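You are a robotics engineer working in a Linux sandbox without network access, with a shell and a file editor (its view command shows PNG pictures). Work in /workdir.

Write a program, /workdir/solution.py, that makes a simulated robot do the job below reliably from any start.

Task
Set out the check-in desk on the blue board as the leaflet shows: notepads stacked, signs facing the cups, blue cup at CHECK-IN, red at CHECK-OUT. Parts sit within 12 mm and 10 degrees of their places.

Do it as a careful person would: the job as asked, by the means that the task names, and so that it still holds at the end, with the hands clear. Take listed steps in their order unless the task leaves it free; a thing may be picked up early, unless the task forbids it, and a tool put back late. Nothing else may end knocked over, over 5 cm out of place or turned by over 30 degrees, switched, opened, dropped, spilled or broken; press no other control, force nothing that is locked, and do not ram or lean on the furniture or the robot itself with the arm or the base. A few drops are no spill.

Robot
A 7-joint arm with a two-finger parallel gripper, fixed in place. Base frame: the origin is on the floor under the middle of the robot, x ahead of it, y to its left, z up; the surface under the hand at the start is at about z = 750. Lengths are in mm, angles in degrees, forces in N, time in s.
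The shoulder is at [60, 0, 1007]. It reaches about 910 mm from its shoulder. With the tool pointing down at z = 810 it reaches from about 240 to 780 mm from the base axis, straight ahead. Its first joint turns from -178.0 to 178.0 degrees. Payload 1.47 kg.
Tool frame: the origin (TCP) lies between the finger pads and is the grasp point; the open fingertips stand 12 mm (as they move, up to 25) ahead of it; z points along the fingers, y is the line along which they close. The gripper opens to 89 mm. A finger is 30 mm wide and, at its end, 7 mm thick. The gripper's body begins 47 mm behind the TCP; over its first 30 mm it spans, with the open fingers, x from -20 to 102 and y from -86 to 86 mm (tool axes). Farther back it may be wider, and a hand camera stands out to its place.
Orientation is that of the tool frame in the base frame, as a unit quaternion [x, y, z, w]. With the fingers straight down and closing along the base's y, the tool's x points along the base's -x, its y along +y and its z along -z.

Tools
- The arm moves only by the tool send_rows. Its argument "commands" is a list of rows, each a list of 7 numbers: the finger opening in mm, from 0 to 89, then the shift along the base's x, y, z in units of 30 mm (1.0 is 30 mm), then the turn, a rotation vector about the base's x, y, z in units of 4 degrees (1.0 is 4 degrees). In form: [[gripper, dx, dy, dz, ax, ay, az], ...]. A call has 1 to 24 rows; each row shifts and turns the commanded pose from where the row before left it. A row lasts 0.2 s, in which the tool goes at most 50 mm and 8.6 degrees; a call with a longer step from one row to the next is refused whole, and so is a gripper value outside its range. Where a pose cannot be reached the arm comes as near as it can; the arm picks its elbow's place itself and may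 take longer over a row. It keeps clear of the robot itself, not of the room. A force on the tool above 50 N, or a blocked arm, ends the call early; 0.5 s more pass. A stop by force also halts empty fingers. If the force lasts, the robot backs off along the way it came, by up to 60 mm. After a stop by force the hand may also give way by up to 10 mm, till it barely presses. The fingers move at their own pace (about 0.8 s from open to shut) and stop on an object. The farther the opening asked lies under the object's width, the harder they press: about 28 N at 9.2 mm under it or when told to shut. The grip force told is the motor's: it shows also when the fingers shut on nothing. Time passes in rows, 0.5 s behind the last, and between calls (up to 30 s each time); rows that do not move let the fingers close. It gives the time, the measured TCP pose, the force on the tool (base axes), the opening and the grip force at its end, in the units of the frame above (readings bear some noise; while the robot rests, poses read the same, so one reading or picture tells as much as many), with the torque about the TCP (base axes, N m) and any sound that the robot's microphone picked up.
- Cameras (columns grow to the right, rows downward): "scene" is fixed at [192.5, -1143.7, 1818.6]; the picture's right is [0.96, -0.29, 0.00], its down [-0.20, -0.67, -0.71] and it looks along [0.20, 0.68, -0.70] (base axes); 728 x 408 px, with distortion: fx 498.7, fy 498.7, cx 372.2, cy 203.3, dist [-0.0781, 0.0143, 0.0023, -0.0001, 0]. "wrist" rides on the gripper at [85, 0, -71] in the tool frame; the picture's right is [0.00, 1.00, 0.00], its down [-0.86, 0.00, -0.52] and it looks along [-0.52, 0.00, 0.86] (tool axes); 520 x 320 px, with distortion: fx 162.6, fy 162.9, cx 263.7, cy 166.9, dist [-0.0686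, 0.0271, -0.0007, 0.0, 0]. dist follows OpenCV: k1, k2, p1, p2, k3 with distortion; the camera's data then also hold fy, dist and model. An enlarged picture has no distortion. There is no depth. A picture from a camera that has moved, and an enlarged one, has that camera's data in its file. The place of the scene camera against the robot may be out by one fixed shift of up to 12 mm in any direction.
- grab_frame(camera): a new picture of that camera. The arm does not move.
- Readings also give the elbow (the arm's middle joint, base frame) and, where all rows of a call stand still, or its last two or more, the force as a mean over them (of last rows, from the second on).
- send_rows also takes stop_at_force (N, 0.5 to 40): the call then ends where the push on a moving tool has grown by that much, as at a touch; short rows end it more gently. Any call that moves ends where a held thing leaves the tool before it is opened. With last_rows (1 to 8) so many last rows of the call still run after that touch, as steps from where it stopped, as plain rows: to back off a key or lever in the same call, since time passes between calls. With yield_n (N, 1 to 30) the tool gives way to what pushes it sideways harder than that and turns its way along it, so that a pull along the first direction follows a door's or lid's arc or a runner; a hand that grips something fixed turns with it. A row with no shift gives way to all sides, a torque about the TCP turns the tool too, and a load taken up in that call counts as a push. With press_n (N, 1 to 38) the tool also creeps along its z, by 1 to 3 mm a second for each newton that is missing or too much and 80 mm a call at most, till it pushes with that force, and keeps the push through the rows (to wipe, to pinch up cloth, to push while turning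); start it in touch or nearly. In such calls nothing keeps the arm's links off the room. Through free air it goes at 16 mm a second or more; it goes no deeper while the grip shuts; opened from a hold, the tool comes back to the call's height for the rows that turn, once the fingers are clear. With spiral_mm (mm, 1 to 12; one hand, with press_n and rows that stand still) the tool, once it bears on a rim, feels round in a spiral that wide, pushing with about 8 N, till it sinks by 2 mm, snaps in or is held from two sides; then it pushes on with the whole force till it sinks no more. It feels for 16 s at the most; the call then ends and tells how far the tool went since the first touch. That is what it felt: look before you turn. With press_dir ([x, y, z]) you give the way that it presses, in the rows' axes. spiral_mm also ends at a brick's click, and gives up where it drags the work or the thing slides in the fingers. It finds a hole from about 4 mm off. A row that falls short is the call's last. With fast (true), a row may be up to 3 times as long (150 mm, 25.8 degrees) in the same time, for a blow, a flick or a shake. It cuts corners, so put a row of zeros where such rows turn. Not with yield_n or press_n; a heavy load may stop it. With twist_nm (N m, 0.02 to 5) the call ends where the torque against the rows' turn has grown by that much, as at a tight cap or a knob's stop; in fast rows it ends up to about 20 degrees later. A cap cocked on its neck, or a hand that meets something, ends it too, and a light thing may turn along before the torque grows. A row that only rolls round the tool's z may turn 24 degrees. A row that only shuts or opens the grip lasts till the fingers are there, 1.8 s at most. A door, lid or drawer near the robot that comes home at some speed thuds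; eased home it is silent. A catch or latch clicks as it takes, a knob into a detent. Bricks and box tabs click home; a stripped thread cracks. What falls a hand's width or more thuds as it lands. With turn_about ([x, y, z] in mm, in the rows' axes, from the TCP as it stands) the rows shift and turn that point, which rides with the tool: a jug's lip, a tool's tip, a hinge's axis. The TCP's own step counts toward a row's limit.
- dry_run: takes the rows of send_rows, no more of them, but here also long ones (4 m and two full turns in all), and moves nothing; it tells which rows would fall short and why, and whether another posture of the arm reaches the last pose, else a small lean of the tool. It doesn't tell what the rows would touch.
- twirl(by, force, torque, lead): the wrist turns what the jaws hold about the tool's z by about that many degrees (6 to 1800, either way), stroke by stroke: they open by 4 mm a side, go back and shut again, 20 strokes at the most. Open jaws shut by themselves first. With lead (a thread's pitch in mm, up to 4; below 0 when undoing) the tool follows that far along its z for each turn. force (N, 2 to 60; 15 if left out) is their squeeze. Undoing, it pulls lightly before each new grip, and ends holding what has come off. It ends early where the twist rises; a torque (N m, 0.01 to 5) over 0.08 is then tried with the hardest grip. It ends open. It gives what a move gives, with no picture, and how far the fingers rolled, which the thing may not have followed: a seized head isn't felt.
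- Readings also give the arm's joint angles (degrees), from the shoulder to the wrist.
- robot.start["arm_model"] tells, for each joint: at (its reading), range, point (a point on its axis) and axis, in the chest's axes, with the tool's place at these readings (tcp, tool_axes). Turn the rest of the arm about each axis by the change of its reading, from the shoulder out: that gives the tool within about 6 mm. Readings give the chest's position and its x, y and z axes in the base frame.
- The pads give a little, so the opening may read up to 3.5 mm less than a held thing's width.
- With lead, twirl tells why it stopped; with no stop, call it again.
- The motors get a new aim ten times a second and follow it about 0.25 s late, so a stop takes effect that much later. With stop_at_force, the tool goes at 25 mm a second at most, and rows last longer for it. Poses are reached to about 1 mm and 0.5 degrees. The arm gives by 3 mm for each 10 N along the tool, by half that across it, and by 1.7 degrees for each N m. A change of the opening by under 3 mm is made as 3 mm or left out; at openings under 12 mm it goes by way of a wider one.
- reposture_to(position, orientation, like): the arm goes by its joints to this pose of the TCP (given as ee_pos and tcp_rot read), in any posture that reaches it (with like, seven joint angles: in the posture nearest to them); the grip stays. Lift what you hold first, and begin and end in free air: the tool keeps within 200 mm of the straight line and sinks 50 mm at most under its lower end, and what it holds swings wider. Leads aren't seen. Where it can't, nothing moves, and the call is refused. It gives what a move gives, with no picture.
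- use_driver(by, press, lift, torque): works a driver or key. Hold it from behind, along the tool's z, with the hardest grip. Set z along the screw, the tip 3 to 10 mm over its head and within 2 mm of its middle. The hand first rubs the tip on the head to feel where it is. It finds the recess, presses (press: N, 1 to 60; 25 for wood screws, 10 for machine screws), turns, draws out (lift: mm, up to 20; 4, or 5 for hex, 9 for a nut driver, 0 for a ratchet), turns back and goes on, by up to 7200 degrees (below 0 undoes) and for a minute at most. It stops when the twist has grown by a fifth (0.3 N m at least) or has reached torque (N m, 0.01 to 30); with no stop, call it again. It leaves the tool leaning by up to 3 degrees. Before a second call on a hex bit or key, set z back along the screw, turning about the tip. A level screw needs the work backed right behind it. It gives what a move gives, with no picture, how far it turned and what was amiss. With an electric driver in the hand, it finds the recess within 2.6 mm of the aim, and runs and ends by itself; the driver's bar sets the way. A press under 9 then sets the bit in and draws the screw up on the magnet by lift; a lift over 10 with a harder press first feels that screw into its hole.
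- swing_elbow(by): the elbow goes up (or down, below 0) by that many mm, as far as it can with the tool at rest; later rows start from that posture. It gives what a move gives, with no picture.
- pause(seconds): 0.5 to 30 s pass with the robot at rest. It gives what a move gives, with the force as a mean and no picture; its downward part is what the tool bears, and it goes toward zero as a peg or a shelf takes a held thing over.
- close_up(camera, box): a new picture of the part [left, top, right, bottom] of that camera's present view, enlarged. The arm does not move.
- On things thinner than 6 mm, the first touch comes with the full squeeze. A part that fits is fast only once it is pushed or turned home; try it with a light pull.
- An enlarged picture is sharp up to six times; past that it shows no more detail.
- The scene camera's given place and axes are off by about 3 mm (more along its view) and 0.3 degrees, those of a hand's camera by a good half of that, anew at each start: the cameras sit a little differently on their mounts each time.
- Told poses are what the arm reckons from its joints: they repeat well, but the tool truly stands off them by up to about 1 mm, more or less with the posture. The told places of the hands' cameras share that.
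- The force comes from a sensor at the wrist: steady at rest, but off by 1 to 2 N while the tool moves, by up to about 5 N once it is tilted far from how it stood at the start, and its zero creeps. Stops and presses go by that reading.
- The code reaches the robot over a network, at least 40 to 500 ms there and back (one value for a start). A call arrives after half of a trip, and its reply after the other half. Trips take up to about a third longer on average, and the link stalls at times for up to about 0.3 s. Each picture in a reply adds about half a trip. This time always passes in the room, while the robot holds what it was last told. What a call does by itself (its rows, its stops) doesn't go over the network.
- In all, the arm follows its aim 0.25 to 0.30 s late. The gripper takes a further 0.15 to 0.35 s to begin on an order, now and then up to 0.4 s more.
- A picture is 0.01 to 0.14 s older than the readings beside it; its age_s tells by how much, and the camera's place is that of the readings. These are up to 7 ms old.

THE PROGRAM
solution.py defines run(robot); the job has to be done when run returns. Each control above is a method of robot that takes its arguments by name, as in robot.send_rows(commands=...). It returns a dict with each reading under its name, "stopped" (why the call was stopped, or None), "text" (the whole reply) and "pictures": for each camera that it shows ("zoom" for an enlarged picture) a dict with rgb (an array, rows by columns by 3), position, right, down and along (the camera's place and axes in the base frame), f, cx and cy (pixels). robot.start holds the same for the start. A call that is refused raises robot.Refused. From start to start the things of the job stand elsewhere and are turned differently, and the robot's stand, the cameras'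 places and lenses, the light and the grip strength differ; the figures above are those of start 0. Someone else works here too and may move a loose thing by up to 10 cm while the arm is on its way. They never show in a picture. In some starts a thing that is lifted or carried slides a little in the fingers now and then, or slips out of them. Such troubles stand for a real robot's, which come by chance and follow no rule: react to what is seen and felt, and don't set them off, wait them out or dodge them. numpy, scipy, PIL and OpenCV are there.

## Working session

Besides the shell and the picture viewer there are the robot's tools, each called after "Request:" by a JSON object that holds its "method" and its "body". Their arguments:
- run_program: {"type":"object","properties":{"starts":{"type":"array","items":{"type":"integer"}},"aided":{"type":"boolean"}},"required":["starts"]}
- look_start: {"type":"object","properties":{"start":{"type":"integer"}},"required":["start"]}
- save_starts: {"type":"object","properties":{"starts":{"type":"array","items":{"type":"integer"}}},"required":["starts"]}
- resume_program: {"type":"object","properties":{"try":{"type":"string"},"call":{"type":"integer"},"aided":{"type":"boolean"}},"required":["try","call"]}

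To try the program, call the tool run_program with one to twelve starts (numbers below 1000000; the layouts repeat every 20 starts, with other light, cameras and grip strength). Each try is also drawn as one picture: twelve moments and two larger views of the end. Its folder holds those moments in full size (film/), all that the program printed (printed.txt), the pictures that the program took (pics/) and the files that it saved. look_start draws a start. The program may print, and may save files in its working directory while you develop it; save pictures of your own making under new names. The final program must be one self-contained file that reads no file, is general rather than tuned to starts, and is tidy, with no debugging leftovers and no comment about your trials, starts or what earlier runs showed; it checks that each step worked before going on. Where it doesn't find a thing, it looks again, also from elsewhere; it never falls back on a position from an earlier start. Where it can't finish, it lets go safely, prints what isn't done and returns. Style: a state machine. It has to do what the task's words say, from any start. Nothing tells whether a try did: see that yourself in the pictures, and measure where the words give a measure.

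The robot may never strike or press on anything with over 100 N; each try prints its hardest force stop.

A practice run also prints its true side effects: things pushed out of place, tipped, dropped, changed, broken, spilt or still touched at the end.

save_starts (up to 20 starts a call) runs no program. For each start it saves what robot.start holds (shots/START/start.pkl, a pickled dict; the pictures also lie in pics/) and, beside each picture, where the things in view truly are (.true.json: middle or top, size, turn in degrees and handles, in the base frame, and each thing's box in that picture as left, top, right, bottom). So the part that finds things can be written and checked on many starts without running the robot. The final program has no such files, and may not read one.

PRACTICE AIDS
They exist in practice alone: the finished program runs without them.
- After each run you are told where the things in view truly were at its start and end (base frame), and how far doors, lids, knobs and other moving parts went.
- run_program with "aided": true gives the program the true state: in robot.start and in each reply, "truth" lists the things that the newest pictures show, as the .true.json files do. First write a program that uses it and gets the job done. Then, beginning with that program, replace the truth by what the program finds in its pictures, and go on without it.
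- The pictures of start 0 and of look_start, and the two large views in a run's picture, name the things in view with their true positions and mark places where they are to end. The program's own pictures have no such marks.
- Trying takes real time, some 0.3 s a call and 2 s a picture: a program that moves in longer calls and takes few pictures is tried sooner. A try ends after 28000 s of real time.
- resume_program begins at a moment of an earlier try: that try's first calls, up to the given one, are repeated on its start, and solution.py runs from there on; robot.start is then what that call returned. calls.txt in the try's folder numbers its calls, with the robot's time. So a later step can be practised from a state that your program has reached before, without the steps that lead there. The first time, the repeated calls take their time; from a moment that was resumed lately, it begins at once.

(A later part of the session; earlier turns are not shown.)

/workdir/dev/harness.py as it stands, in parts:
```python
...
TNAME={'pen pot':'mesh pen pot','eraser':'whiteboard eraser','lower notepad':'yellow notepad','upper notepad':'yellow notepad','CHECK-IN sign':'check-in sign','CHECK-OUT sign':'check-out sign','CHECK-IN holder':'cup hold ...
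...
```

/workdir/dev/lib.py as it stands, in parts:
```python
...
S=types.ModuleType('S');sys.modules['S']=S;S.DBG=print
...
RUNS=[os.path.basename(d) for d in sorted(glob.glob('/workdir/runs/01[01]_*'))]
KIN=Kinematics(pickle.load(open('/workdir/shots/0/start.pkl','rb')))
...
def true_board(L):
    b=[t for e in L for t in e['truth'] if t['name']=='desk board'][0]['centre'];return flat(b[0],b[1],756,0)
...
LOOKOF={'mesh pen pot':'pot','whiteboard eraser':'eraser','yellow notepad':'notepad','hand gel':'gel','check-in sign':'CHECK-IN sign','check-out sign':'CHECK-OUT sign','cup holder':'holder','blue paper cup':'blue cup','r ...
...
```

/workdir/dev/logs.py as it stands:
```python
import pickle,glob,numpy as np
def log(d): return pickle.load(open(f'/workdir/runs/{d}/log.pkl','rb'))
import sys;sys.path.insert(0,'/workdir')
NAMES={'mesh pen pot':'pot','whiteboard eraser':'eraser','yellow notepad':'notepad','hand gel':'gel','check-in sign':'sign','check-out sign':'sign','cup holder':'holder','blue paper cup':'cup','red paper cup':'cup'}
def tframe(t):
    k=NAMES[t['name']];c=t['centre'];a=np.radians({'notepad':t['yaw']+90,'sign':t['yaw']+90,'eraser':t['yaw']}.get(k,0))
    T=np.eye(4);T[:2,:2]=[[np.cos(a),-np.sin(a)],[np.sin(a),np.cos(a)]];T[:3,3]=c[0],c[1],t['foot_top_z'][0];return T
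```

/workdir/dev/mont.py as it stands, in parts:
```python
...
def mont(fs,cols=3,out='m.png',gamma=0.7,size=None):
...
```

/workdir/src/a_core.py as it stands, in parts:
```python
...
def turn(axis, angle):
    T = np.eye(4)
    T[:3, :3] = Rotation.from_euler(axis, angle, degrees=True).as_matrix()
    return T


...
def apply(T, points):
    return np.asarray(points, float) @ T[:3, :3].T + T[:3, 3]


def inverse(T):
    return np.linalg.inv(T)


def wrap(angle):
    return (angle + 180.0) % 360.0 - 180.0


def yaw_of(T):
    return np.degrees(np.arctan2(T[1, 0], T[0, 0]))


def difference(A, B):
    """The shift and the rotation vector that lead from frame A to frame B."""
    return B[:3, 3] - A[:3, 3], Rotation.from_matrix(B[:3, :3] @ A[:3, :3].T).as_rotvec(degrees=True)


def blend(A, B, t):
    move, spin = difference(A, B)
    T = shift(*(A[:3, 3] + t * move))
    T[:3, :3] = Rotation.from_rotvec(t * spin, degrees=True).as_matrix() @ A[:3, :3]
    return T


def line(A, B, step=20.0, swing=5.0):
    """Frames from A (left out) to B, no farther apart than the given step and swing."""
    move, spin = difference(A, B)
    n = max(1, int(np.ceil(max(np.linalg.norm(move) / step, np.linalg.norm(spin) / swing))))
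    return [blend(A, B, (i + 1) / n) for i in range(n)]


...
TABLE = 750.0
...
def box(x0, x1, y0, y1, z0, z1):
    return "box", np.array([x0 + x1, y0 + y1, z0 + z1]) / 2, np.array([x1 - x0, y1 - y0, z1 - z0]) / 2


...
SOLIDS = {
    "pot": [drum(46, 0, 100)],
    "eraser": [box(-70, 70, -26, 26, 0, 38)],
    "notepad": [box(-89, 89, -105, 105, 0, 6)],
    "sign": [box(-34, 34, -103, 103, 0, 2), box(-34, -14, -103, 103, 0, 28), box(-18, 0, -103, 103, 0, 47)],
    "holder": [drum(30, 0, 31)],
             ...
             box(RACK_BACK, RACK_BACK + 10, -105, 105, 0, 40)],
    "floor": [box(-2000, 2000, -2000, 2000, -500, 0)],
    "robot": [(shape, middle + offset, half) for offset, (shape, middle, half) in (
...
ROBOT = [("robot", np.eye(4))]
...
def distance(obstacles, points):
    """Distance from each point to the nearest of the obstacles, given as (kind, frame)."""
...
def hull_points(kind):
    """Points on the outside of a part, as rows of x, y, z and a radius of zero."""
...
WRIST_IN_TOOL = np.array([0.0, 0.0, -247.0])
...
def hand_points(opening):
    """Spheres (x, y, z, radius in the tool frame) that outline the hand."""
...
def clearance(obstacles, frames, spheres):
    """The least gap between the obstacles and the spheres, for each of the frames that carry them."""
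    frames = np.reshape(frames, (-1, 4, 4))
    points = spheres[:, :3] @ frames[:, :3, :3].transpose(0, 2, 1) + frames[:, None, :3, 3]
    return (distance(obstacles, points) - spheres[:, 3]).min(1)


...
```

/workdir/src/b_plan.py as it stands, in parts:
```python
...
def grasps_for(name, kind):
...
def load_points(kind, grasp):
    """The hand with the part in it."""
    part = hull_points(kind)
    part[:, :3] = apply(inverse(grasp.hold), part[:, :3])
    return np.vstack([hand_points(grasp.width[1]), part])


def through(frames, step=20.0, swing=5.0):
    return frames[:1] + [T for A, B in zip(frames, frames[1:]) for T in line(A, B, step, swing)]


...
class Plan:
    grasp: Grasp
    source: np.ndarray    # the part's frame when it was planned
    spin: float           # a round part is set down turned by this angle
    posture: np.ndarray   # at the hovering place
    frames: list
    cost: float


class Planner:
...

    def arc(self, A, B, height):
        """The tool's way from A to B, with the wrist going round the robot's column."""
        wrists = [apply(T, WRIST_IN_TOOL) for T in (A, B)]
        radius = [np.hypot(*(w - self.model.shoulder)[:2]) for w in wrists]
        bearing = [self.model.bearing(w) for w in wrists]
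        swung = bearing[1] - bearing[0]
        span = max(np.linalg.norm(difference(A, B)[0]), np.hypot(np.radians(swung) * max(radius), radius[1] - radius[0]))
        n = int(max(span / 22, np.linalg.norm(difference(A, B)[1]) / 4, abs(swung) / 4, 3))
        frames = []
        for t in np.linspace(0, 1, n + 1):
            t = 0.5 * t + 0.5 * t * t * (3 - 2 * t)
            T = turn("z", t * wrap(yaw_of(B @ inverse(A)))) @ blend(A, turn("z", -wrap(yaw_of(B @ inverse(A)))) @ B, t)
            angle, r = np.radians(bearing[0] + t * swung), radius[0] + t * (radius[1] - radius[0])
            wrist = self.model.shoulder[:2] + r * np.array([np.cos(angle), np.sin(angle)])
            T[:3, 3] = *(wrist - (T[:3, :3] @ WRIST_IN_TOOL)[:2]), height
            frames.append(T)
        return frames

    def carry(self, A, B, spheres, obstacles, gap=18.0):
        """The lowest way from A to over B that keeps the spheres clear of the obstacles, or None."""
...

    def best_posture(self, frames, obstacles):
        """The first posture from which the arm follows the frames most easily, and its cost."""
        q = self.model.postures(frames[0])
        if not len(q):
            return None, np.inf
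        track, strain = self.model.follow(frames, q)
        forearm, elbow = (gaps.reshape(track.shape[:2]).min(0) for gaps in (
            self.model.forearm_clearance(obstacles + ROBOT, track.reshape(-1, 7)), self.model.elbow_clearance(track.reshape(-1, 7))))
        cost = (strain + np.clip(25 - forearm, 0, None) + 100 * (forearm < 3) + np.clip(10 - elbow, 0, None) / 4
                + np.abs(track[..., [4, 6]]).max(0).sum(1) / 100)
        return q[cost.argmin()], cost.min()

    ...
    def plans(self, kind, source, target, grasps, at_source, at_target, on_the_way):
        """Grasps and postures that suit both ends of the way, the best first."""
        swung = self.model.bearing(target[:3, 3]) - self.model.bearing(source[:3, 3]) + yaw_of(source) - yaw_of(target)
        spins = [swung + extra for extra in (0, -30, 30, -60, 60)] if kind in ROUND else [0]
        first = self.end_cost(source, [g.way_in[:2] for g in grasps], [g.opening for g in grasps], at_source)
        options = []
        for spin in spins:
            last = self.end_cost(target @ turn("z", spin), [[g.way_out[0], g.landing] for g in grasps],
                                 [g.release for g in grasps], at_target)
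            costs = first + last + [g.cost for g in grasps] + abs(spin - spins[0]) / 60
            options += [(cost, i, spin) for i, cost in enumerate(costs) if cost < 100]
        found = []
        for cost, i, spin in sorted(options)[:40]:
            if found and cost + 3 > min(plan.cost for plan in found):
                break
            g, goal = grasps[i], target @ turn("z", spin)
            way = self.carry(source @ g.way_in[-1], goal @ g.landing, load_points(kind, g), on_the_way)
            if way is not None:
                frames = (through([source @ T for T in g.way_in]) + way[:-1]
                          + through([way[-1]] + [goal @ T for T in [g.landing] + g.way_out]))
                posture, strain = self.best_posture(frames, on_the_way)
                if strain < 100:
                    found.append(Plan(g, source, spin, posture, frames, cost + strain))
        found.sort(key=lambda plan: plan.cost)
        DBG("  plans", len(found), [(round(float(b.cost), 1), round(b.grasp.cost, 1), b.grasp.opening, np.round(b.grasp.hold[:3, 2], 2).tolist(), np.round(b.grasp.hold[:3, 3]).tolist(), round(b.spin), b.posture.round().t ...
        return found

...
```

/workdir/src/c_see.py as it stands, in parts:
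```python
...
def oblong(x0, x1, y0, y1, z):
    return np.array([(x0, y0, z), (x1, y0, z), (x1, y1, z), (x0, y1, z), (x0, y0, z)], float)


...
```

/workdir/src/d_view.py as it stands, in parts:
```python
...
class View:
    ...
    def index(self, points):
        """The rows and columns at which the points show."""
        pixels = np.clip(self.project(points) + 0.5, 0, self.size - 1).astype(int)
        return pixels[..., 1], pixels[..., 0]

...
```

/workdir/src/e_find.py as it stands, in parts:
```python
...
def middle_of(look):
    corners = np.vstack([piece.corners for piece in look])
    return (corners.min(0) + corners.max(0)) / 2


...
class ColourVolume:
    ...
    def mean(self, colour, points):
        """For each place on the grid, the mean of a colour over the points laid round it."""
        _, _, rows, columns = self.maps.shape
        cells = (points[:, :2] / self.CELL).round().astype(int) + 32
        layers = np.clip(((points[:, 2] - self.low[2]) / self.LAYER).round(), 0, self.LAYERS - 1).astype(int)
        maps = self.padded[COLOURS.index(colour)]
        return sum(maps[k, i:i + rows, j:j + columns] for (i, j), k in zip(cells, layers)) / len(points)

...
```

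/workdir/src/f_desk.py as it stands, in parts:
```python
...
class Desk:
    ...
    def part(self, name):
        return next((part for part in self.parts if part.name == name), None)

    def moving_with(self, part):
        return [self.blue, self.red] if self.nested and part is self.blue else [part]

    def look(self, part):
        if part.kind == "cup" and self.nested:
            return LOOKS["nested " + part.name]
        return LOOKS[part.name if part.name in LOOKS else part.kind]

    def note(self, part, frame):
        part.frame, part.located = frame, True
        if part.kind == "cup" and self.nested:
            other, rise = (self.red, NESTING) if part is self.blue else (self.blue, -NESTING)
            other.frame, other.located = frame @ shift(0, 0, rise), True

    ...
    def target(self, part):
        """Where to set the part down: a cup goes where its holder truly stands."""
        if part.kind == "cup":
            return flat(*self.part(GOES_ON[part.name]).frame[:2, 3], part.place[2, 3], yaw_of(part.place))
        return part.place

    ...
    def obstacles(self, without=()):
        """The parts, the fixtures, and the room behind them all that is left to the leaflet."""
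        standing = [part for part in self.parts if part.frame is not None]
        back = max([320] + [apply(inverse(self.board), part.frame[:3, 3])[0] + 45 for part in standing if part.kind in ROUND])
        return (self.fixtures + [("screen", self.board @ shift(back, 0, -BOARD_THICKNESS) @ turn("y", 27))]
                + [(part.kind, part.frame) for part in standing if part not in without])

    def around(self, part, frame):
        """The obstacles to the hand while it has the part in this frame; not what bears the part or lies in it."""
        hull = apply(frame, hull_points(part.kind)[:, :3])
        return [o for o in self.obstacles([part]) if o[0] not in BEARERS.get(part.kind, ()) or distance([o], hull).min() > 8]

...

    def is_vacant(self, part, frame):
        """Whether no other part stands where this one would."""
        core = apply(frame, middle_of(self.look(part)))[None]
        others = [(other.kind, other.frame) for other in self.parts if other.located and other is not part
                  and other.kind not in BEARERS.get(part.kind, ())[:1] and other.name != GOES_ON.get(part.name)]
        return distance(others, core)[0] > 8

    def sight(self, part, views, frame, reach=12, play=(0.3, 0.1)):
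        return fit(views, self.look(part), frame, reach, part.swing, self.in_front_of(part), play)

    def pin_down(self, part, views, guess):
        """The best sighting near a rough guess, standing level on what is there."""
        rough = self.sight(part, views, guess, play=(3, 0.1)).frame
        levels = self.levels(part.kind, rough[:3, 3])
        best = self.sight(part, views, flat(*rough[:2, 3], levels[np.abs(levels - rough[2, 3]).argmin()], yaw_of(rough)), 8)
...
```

```bash
cd /workdir; grep -v -E '^  (at|repo|grip|plans|search|stopped)' runs/012_start40/printed.txt | grep -v -E '^STATE (CHOOSE|TAKE|CARRY|SET_DOWN|VERIFY)' | cut -c1-170
```

```text
STATE SURVEY None 0.0
  calibrated [ 444.2 -100.1  756. ] -0.04 [-0.42 -0.88  1.19  0.17  0.01  0.01] [-4.58 -0.38 -2.82  0.13  0.02  0.11] 0.85
  found? pen pot True (([ 507.9, -445.4,  749.8]), (-0.0), (0.61), 1.0, (6.0)) ERR [-1.1  0.6 -0.2  0. ]
  found? eraser True (([534. , 256.9, 749.8]), (-1.5), (0.63), 0.97, (6.8)) ERR [-1.  -0.1 -0.2 -0.5]
  found? lower notepad True (([319.3, 317.9, 789.9]), (-5.0), (0.69), 0.98, (4.0)) ERR [-1.7  0.9 -0.1  0. ]
  found? upper notepad True (([319.3, 317.9, 789.9]), (-5.0), (0.69), 0.98, (4.0)) ERR [-1.7  0.9 -0.1  0. ]
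  found? CHECK-IN sign True (([ 736.3, -454. ,  769.5]), (-73.2), (0.64), 0.94, (3.9)) ERR [-0.7  0.  -0.5 -0.2]
  found? CHECK-OUT sign True (([728.1, 239.2, 769.9]), (86.3), (0.62), 0.92, (5.8)) ERR [-0.9 -0.8 -0.1  0.3]
  found? CHECK-IN holder True (([707.4, -15.4, 749.9]), (0.0), (0.62), 0.9, (7.9)) ERR [-0.6 -0.4 -0.1  0. ]
  found? CHECK-OUT holder True (([ 691.4, -160.3,  749.9]), (0.0), (0.61), 0.8, (7.5)) ERR [-0.6 -0.3 -0.1  0. ]
  found? red cup True (([ 280.4, -445.3,  750. ]), (-0.0), (0.15), 0.35, (4.1)) ERR [-425.6 -568.3   -8.     0. ]
  found? hand gel True (([ 713.4, -262.3,  749.6]), (0.0), (0.52), 0.83, (6.2)) ERR [-1.6 -0.3 -0.4  0. ]
  found? blue cup True (([705.4, 122.3, 750.3]), (-0.0), (0.67), 0.83, (5.3)) ERR [-0.6 -0.7  0.3  0. ]
STATE APPROACH pen pot 35.5
  confirm pen pot [ 507.6 -445.9  749.8] 0.63 1.0 1.04 [0.5 0. ] APPROACH ERR [-1.4  0.1 -0.2  0. ]
  confirm pen pot [ 507.8 -446.1  749.9] 0.6 1.0 0.75 [0.2 0.1] TAKE ERR [-1.2 -0.1 -0.1  0. ]
stopped: stopped in row 9: the force on the tool changed by as much as was asked; the commanded pose now lies on the row's line, as far along as the tool got [567.7, 57.2
  confirm pen pot [557.4  97.4 756. ] 0.56 1.0 1.7 [3.1 0.1] VERIFY ERR [-1.6 -0.6 -0.   0. ]
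STATE APPROACH eraser 88.7
  confirm eraser [534.  257.2 750.2] 0.69 0.97 1.92 [0.5 0.2] APPROACH ERR [-1.   0.2  0.2 -0.6]
  confirm eraser [533.4 257.2 750.2] 0.66 0.91 1.65 [0.6 0. ] TAKE ERR [-1.6  0.2  0.2 -0.7]
stopped: stopped in row 9: the force on the tool changed by as much as was asked; the commanded pose now lies on the row's line, as far along as the tool got [560.1, -300
  confirm eraser [ 560.8 -300.3  756.3] 0.61 0.98 1.82 [1.8 0.1] VERIFY ERR [-1.2 -0.3  0.3 -0.1]
STATE APPROACH lower notepad 123.5
  confirm lower notepad [319.9 318.3 790.5] 0.82 0.98 1.61 [1. 0.] APPROACH ERR [-1.1  1.3  0.5  0. ]
  confirm lower notepad [319.4 318.1 790.6] 0.82 0.98 1.46 [0.6 0.1] TAKE ERR [-1.6  1.1  0.6  0.1]
STATE PUSH lower notepad 170.7
  confirm lower notepad [ 541.4 -100.9  780.3] 0.74 0.97 1.39 [0.8 0.3] VERIFY ERR [-1.6  1.1  0.3  0.3]
STATE APPROACH upper notepad 188.3
  confirm upper notepad [323.5 316.1 789.5] 0.2 0.01 1.61 [4.6 0.4] APPROACH ERR [-219.5  418.1    9.5   -5.4]
STATE SEARCH upper notepad 199.8
  found? upper notepad False (([309.5, 328.3, 789.9]), (-0.0), (0.14), 0.0, (3.9)) ERR [-233.5  430.3    9.9    0. ]
  found? upper notepad True (([ 333.7, -528.7,  789.9]), (-2.9), (0.69), 0.95, (1.0)) ERR [-1.3  1.3 -0.1  0.1]
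STATE APPROACH upper notepad 218.8
  confirm upper notepad [ 333.8 -528.8  789.9] 0.8 0.98 1.86 [0.2 0.2] APPROACH ERR [-1.2  1.2 -0.1  0.3]
  confirm upper notepad [ 333.6 -528.8  790.3] 0.8 0.98 1.66 [0.4 0.1] TAKE ERR [-1.4  1.2  0.3  0.2]
STATE PUSH upper notepad 261.9
stopped: stopped in row 14: the force on the tool changed by as much as was asked; the commanded pose now lies on the row's line, as far along as the tool got [438.8, -99
  confirm upper notepad [542.1 -99.8 786.6] 0.78 0.97 1.35 [1.4 0.7] VERIFY ERR [0.1 0.2 0.6 0.6]
STATE APPROACH CHECK-IN sign 281.8
  confirm CHECK-IN sign [ 737.3 -453.7  769.7] 0.65 0.91 1.16 [1.  0.2] APPROACH ERR [ 0.3  0.3 -0.3 -0.4]
  confirm CHECK-IN sign [ 737.  -453.7  769.7] 0.62 0.88 0.89 [0.2 0.2] TAKE ERR [ 0.   0.3 -0.3 -0.3]
stopped: stopped in row 12: the held thing left the tool; the commanded pose is now the measured one [391.4, 63.7, 965.0] [ 0.1  0.1 -0.7]
carry: stopped in row 12: the held thing left the tool; the commanded pose is now the measured one
STATE RECOVER CHECK-IN sign 311.7
STATE SEARCH CHECK-IN sign 315.0
  found? CHECK-IN sign False (([399. ,  47.9, 756.1]), (6.0), (0.25), 0.52, (6.1)) ERR [43.  -8.1  0.1  0. ]
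  found? CHECK-IN sign True (([355.4,  56.2, 755.5]), (6.3), (0.65), 0.94, (5.9)) ERR [-0.6  0.2 -0.5  0.3]
STATE APPROACH CHECK-IN sign 336.1
  confirm CHECK-IN sign [355.2  57.7 755.4] 0.61 0.88 1.87 [1.5 0.1] APPROACH ERR [-0.8  1.7 -0.6  0.3]
  confirm CHECK-IN sign [355.3  56.5 755.6] 0.62 0.86 1.46 [1.2 0.2] TAKE ERR [-0.7  0.5 -0.4  0.1]
  confirm CHECK-IN sign [393.8  49.3 756.5] 0.61 0.83 1.87 [0.9 0.1] VERIFY ERR [-1.2 -0.7  0.5  0.1]
STATE APPROACH CHECK-OUT sign 364.0
  confirm CHECK-OUT sign [728.  239.7 769.6] 0.66 0.95 1.65 [0.6 0.1] APPROACH ERR [-1.  -0.3 -0.4  0.3]
  confirm CHECK-OUT sign [728.  239.7 769.6] 0.65 0.82 1.36 [0.1 0.1] TAKE ERR [-1.  -0.3 -0.4  0.3]
stopped: stopped in row 8: the force on the tool changed by as much as was asked; the commanded pose now lies on the row's line, as far along as the tool got [392.5, -266
  confirm CHECK-OUT sign [ 390.7 -249.7  755.5] 0.68 0.93 1.71 [3.4 1.2] VERIFY ERR [-0.3  1.3 -0.5  0.1]
STATE APPROACH CHECK-IN holder 404.0
  confirm CHECK-IN holder [707.7 -14.8 750.2] 0.74 0.89 1.73 [0.7 0. ] APPROACH ERR [-0.3  0.2  0.2  0. ]
  confirm CHECK-IN holder [708.  -14.8 750.3] 0.71 0.69 1.27 [0.3 0. ] TAKE ERR [-0.   0.2  0.3  0. ]
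stopped: stopped in row 9: the force on the tool changed by as much as was asked; the commanded pose now lies on the row's line, as far along as the tool got [304.6, 50.2
  confirm CHECK-IN holder [303.6  50.5 756.5] 0.69 0.9 1.81 [1. 0.] VERIFY ERR [-0.4  0.5  0.5  0. ]
STATE APPROACH CHECK-OUT holder 436.9
  confirm CHECK-OUT holder [ 691.5 -160.   750.3] 0.71 0.84 1.61 [0.5 0. ] APPROACH ERR [-0.5  0.   0.3  0. ]
  confirm CHECK-OUT holder [ 692.  -160.2  750.5] 0.66 0.51 1.18 [0.5 0. ] TAKE ERR [-0.  -0.2  0.5  0. ]
stopped: stopped in row 18: the held thing left the tool; the commanded pose is now the measured one [431.3, -263.8, 863.9] [-0.3  0.1  0.2]
carry: stopped in row 18: the held thing left the tool; the commanded pose is now the measured one
STATE RECOVER CHECK-OUT holder 462.0
STATE SEARCH CHECK-OUT holder 464.9
  found? CHECK-OUT holder False (([ 437.6, -275.1,  756. ]), (-0.7), (0.17), 0.08, (7.0)) ERR [-49.4 -29.1   0.    0. ]
  found? CHECK-OUT holder True (([ 485.3, -244.7,  755.9]), (0.0), (0.58), 0.62, (6.0)) ERR [-1.7  1.3 -0.1  0. ]
STATE APPROACH CHECK-OUT holder 485.2
  confirm CHECK-OUT holder [ 486.3 -245.6  756.1] 0.66 0.88 1.3 [1.3 0. ] APPROACH ERR [-0.7  0.4  0.1  0. ]
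  confirm CHECK-OUT holder [ 486.6 -245.7  756.4] 0.72 0.66 1.06 [0.4 0. ] TAKE ERR [-0.4  0.3  0.4  0. ]
stopped: stopped in row 9: the force on the tool changed by as much as was asked; the commanded pose now lies on the row's line, as far along as the tool got [304.5, -249
  confirm CHECK-OUT holder [ 303.7 -249.7  756.4] 0.72 0.79 1.49 [0.6 0. ] VERIFY ERR [-0.3  0.3  0.4  0. ]
STATE APPROACH blue cup 518.3
  confirm blue cup [705.3 122.7 750.6] 0.78 0.89 1.56 [0.5 0. ] APPROACH ERR [-0.7 -0.3  0.6  0. ]
  confirm blue cup [705.3 122.8 750.3] 0.81 0.79 1.08 [0.4 0. ] TAKE ERR [-0.7 -0.2  0.3  0. ]
stopped: stopped in row 9: the held thing left the tool; the commanded pose is now the measured one [304.0, 50.0, 842.6] [ 0.3 -0.1  1.9]
  confirm blue cup [303.6  50.1 761.1] 0.7 0.72 1.35 [1.2 0.1] VERIFY ERR [-0.4  0.1  1.1  0. ]
STATE APPROACH red cup 555.2
  confirm red cup [303.8  49.9 769.8] 0.71 0.72 1.36 [0.5 0.1] APPROACH ERR [-0.2 -0.1  1.8  0. ]
  confirm red cup [303.6  49.8 769.5] 0.69 0.72 1.08 [0.4 0. ] TAKE ERR [-0.4 -0.2  1.5  0. ]
  confirm red cup [ 303.2 -249.5  760. ] 0.75 0.82 1.13 [0.6 0.1] VERIFY ERR [-0.8  0.5  0.   0. ]
STATE APPROACH hand gel 582.6
  confirm hand gel [ 713.8 -262.2  749.7] 0.52 0.89 1.65 [0.4 0. ] APPROACH ERR [-1.2 -0.2 -0.3  0. ]
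  confirm hand gel [ 713.8 -262.2  749.4] 0.48 0.63 1.16 [0.2 0. ] TAKE ERR [-1.2 -0.2 -0.6  0. ]
stopped: stopped in row 9: the force on the tool changed by as much as was asked; the commanded pose now lies on the row's line, as far along as the tool got [303.8, -96.
  confirm hand gel [ 304.1 -100.1  756.2] 0.59 0.89 1.87 [0.2 0. ] VERIFY ERR [-0.9  0.9  0.2  0. ]
STATE INSPECT hand gel 617.5
  found? pen pot False (([558. ,  98.2, 755.4]), (56.1), (0.5), 1.0, (6.0)) ERR [-1.   0.2 -0.6  0. ]
  found? eraser False (([ 561.1, -301.5,  756.5]), (0.9), (0.62), 0.96, (7.0)) ERR [-0.9 -0.5  0.5 -0.1]
  found? upper notepad False (([540.9, -99.7, 787.8]), (0.1), (0.67), 0.98, (6.3)) ERR [-1.1  0.3  1.8  0.1]
  found? CHECK-IN sign False (([394.3,  49.8, 755.3]), (0.1), (0.6), 0.87, (5.3)) ERR [-0.7 -0.2 -0.7  0.1]
  found? CHECK-OUT sign False (([ 390.6, -250.9,  755.6]), (0.9), (0.58), 0.83, (6.2)) ERR [-0.4  0.1 -0.4 -0.1]
  found? red cup False (([ 303.2, -249.9,  760.4]), (-56.3), (0.78), 0.83, (3.6)) ERR [-0.8  0.1  0.4  0. ]
  found? hand gel False (([ 304.4, -100.6,  755.8]), (-60.4), (0.52), 0.82, (4.7)) ERR [-0.6  0.4 -0.2  0. ]
  found? blue cup False (([303.7,  49.8, 760.4]), (1.0), (0.77), 0.8, (3.6)) ERR [-0.3 -0.2  0.4  0. ]
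STATE FINISH hand gel 660.9
The desk is set out.
cpu 46 pictures 135 time 660.9
                                                                                                                                                                          
```

View /workdir/runs/012_start40/film.png

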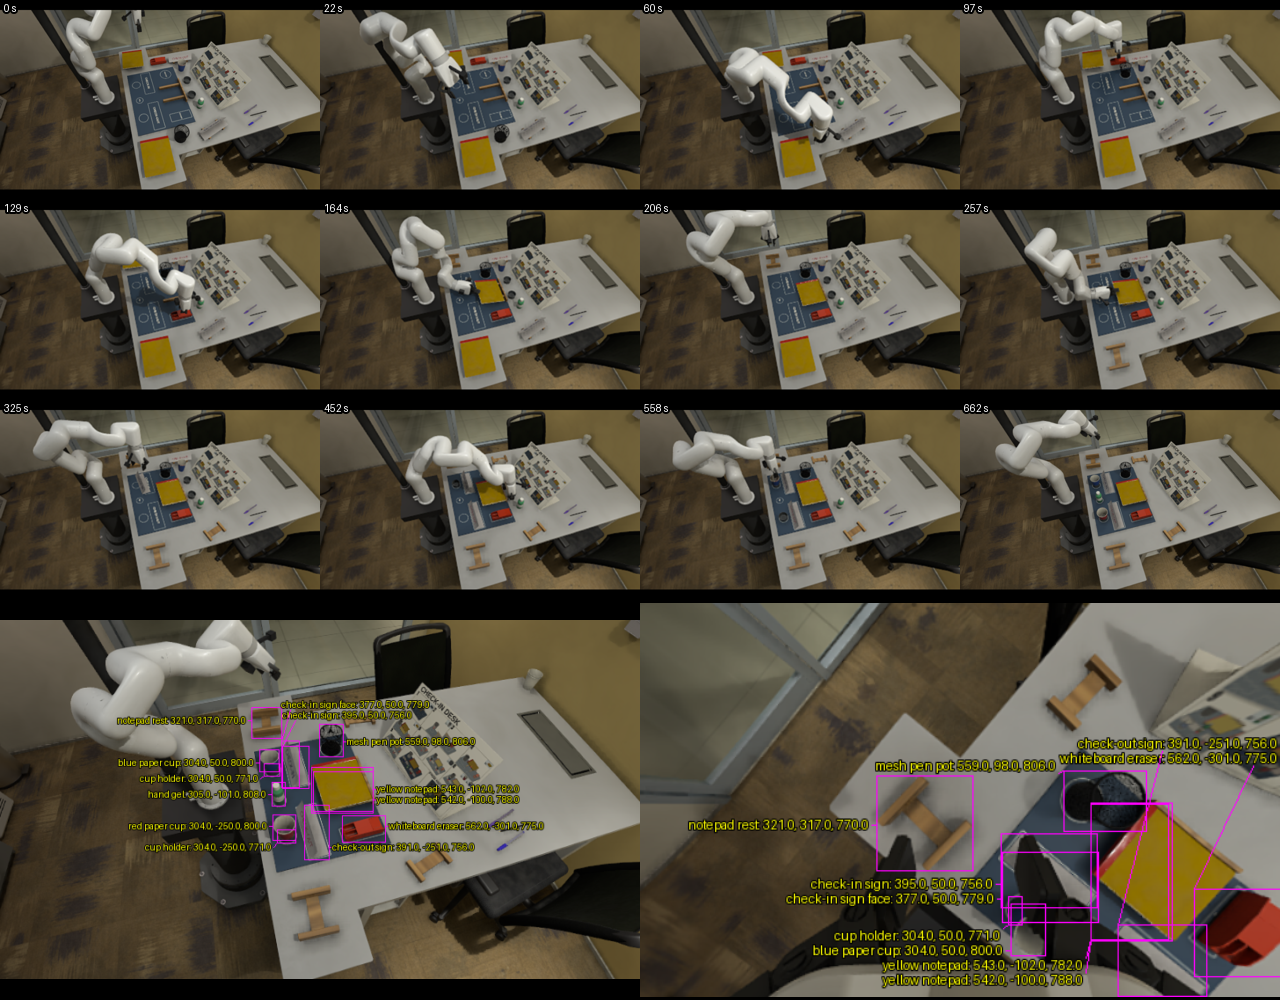

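```bash
cd /workdir; python3 - <<'EOF'
p='src/b_plan.py';s=open(p).read()
a=s.index("    def arc(self");b=s.index("    def best_posture")
s=s[:a]+'''    def arc(self, A, B, bulge):
        """The tool's level way from A to over B, with the wrist going round the robot's column."""
        wrists = [apply(T, WRIST_IN_TOOL)[:2] - self.model.shoulder[:2] for T in (A, B)]
        radius = [np.hypot(*wrist) for wrist in wrists]
        bearing = [np.arctan2(wrist[1], wrist[0]) for wrist in wrists]
        aside = (B - A)[1::-1, 3] * (1, -1) / (np.linalg.norm((B - A)[:2, 3]) + 50)
        span = max(np.linalg.norm((B - A)[:2, 3]), np.hypot((bearing[1] - bearing[0]) * max(radius), radius[1] - radius[0]))
        n = int(max(np.hypot(span, 2.5 * bulge) / 22, np.linalg.norm(difference(A, B)[1]) / 4, abs(bearing[1] - bearing[0]) * 15, 3))
        spin, frames = wrap(yaw_of(B @ inverse(A))), []
        for t in np.linspace(0, 1, n + 1):
            t = 0.5 * t + 0.5 * t * t * (3 - 2 * t)
            T = turn("z", t * spin) @ blend(A, turn("z", -spin) @ B, t)
            angle, r = np.interp(t, (0, 1), bearing), np.interp(t, (0, 1), radius)
            wrist = self.model.shoulder[:2] + r * np.array([np.cos(angle), np.sin(angle)]) + bulge * np.sin(np.pi * t) * aside
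            T[:3, 3] = *(wrist - (T[:3, :3] @ WRIST_IN_TOOL)[:2]), min(A[2, 3], B[2, 3])
            frames.append(T)
        return np.array(frames)

    @staticmethod
    def rises(frames, spheres, obstacles, gap):
        """By how much each frame has to be raised for the spheres to clear the obstacles."""
        rises, raised = np.full(len(frames), 256.0), frames.copy()
        for step in (128, 64, 32, 16, 8, 4):
            raised[:, 2, 3] = frames[:, 2, 3] + rises - step
            rises -= step * (clearance(obstacles, raised, spheres) > gap)
        return rises

    def carries(self, A, B, spheres, obstacles, gap=22.0):
        """Ways from A to over B that keep the load clear of the obstacles. Those that keep it low over the board come first."""
        board = [("board", T) for kind, T in obstacles if kind == "rack"]
        load = spheres[len(hand_points(0)):, :3].mean(0)
        fixed, others = ([o for o in obstacles if (o[0] == "screen") == is_screen] for is_screen in (True, False))
        ways = []
        for bulge in (0, -70, 70, -140, 140, -210, 210):
            frames = self.arc(A, B, bulge)
            rises = self.rises(frames, spheres, others, gap)
            rises[[0, -1]] = np.maximum(rises[[0, -1]], [A[2, 3], B[2, 3]] - frames[0, 2, 3])
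            apart = np.abs(np.arange(len(frames))[:, None] - np.arange(len(frames)))
            heights = (rises - 14 * np.clip(apart - 1, 0, None)).max(1)
            frames[:, 2, 3] += heights
            if rises.max() < 256 and clearance(fixed + ROBOT, frames, spheres).min() > (gap if bulge else 0):
                middles = (frames[:, :3, :3] @ load + frames[:, :3, 3]) * (1, 1, 0) + (0, 0, TABLE)
                cost = (heights.clip(0) + 10 + 0.3 * distance(board, middles).clip(0)).sum()
                ways.append((cost, line(A, frames[0], 15)[:-1] + list(frames)))
        return [way for _, way in sorted(ways, key=lambda way: way[0])]

'''+s[b:]
old=s[s.index("            way = self.carry(source @ g.way_in[-1]"):s.index("        found.sort(key")]
new='''            for way in self.carries(source @ g.way_in[-1], goal @ g.landing, load_points(kind, g), on_the_way):
                frames = (through([source @ T for T in g.way_in]) + way[:-1]
                          + through([way[-1]] + [goal @ T for T in [g.landing] + g.way_out]))
                posture, strain = self.best_posture(frames, on_the_way)
                if strain < 100:
                    found.append(Plan(g, source, spin, posture, way, cost + strain))
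                if strain < 10:
                    break
'''
s=s.replace(old,new).replace("    frames: list\n","    way: list             # the tool's, from the source to over the target\n")
open(p,'w').write(s)
p='src/a_core.py';s=open(p).read()
s=s.replace('''    "floor": [''','''    "board": [box(-130, 200, -230, 230, -50, 0)],
    "floor": [''')
open(p,'w').write(s)
p='src/f_desk.py';s=open(p).read()
a=s.index("    def is_vacant");b=s.index("    def sight(")
s=s[:a]+'''    def is_vacant(self, part, frame):
        """Whether no other part stands where this one would. A cup may stand in a holder, a notepad lie on the other."""
        core = apply(frame, middle_of(self.look(part)))
        for other in self.parts:
            if other is part or not other.located or {other.kind, part.kind} == {"cup", "holder"}:
                continue
            if other.kind == part.kind == "notepad":
                if (np.abs(frame - other.frame)[:3, 3] < (40, 40, 4)).all():
                    return False
            elif distance([(other.kind, other.frame)], core) < 3:
                return False
        return True

'''+s[b:]
open(p,'w').write(s)
EOF
cat > dev/t12.py <<'EOF'
from lib import *
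import json
S.DBG=lambda *a:None
BY={0:-100,1:-50,2:-50,3:-50,5:-100,11:0,12:-200,14:0,15:-50,18:0,19:0}
from harn import TNAME
def desk_of(d):
    L=log(d);B=true_board(L);desk=Desk(B);T={}
    for e in L[:20]:
        for t in e['truth']:
            if t['name'] in LOOKOF: T[t['name'],round(t['centre'][1],-1)]=t
    for p in desk.parts:
        k=[k for k in T if k[0]==TNAME[p.name]][0];p.frame=tframe(T.pop(k));p.located=True
        if p.kind+' rest' in SOLIDS: desk.fixtures.append((p.kind+' rest',p.frame))
    desk.nested=True;return desk
if __name__=='__main__':
  P=Planner(KIN);ims=[]
  for d in RUNS[int(sys.argv[1])::2][:int(sys.argv[2])]:
    desk=desk_of(d);row=[];im=np.full((450,500,3),255,np.uint8);px=lambda p:(int(200-p[1]/2.7),int(400-p[0]/2.2))
    cv2.polylines(im,[np.array([px(p) for p in apply(desk.board,oblong(-200,200,-270,270,0))])],0,(0,0,0))
    for i,p in enumerate(desk.parts):
        t0=time.time();tg=desk.target(p)
        pl=P.plans(p.kind,p.frame,tg,grasps_for(p.name,p.kind),desk.around(p,p.frame),desk.around(p,tg),desk.obstacles(desk.moving_with(p)))
        if pl:
            g=pl[0].grasp;F=[T@inverse(g.hold) for T in pl[0].way];z=[apply(T,hull_points(p.kind)[:,:3])[:,2].min()-756 for T in F]
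            row.append(f'{p.kind} c{pl[0].cost:.0f} h{np.mean(z):.0f}/{max(z):.0f} t{time.time()-t0:.0f}')
            for T,h in zip(F,z): cv2.circle(im,px(T[:3,3]),int(1+h/25),[int(c) for c in np.random.default_rng(i).integers(0,220,3)],1)
        else: row.append(p.name+' NONE')
        if p is desk.red: desk.nested=False
        desk.note(p,tg)
    print(d,' | '.join(row));ims.append(im)
  mont(ims,3,gamma=1,out=f'm{sys.argv[1]}.png')
EOF
sed -n '/^TNAME/p' dev/harness.py > dev/harn.py; cd dev; python3 t12.py 0 6 > f1.txt & python3 t12.py 1 6 > f2.txt; wait; cat f1.txt f2.txt
```

```text
010_start1 pot c0 h36/54 t1 | eraser c1 h80/122 t1 | notepad c8 h93/112 t13 | notepad c5 h58/64 t2 | CHECK-IN sign NONE | sign c10 h85/126 t1 | holder c6 h70/110 t16 | holder c4 h64/94 t1 | cup c4 h43/70 t9 | cup c0 h78/108 t0 | gel c3 h54/70 t19
010_start19 pot c0 h35/50 t1 | eraser c0 h79/122 t1 | notepad c7 h101/124 t9 | notepad c8 h55/68 t7 | sign c9 h49/63 t1 | sign c12 h80/122 t1 | holder c3 h65/98 t2 | holder c1 h58/70 t1 | cup c4 h43/70 t4 | cup c0 h77/108 t0 | gel c16 h63/106 t38
011_start3 pot c0 h35/50 t1 | eraser c1 h81/122 t1 | notepad c8 h98/120 t11 | notepad c5 h59/64 t2 | sign c10 h49/63 t1 | sign c14 h81/126 t4 | holder c1 h59/70 t1 | holder c2 h58/70 t1 | cup c4 h46/70 t9 | cup c0 h78/108 t0 | gel c9 h51/70 t34
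011_start4 pot c0 h35/50 t1 | eraser c1 h79/122 t1 | notepad c8 h93/112 t10 | notepad c4 h55/64 t1 | sign c19 h53/90 t2 | sign c9 h80/122 t1 | holder c3 h58/70 t1 | holder c5 h58/70 t1 | cup c4 h56/70 t18 | cup c0 h78/108 t0 | gel c6 h52/70 t20
011_start6 pot c0 h36/50 t1 | eraser c0 h81/122 t1 | notepad c9 h102/124 t10 | notepad c4 h55/64 t1 | sign c22 h101/126 t10 | sign c8 h83/126 t1 | holder c3 h57/70 t2 | holder c3 h57/70 t1 | cup c2 h55/70 t3 | cup c0 h78/108 t0 | gel c7 h53/70 t23
011_start8 pot c0 h41/58 t1 | eraser c0 h81/122 t1 | notepad c9 h97/124 t16 | notepad c4 h59/64 t1 | sign c17 h57/86 t1 | sign c8 h83/124 t1 | holder c4 h57/70 t20 | holder c3 h58/70 t1 | cup c4 h56/70 t21 | cup c0 h78/108 t0 | gel c7 h51/70 t20
010_start12 pot c2 h35/50 t1 | eraser c1 h81/122 t1 | notepad c17 h85/108 t29 | notepad c2 h58/64 t1 | sign c31 h70/122 t1 | sign c5 h83/126 t1 | holder c5 h58/70 t24 | holder c6 h57/70 t1 | cup c4 h57/70 t18 | cup c0 h78/108 t1 | gel c8 h50/70 t9
010_start2 pot c0 h36/50 t1 | eraser c1 h79/122 t1 | notepad c8 h94/116 t16 | notepad c5 h55/64 t2 | sign c13 h64/122 t1 | CHECK-OUT sign NONE | holder c1 h58/70 t1 | holder c2 h59/70 t1 | cup c4 h46/70 t9 | cup c0 h78/108 t0 | gel c6 h46/66 t18
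011_start32 pot c2 h35/50 t1 | eraser c1 h81/122 t1 | notepad c17 h85/108 t26 | notepad c2 h58/64 t1 | sign c31 h70/122 t1 | sign c5 h83/126 t1 | holder c5 h58/70 t20 | holder c6 h57/70 t1 | cup c4 h57/70 t15 | cup c0 h78/108 t0 | gel c8 h50/70 t7
011_start5 pot c0 h35/50 t1 | eraser c0 h80/122 t1 | notepad c9 h97/124 t14 | notepad c4 h59/64 t1 | sign c14 h58/110 t1 | sign c9 h80/123 t1 | holder c1 h58/70 t1 | holder c2 h57/70 t1 | cup c4 h55/70 t15 | cup c0 h78/108 t0 | gel c6 h52/70 t25
011_start7 pot c0 h41/54 t1 | eraser c1 h80/122 t1 | notepad c9 h102/124 t10 | notepad c4 h58/64 t1 | sign c17 h48/63 t1 | sign c8 h80/122 t1 | holder c8 h56/70 t32 | holder c2 h59/70 t1 | cup c4 h56/70 t17 | cup c0 h78/108 t1 | gel c7 h51/70 t23
011_start9 pot c0 h36/50 t1 | eraser c1 h80/122 t1 | notepad c8 h93/112 t11 | notepad c4 h55/64 t1 | sign c15 h72/122 t1 | CHECK-OUT sign NONE | holder c3 h58/70 t6 | holder c2 h59/70 t1 | cup c3 h55/70 t16 | cup c0 h78/108 t1 | gel c7 h53/70 t23
```

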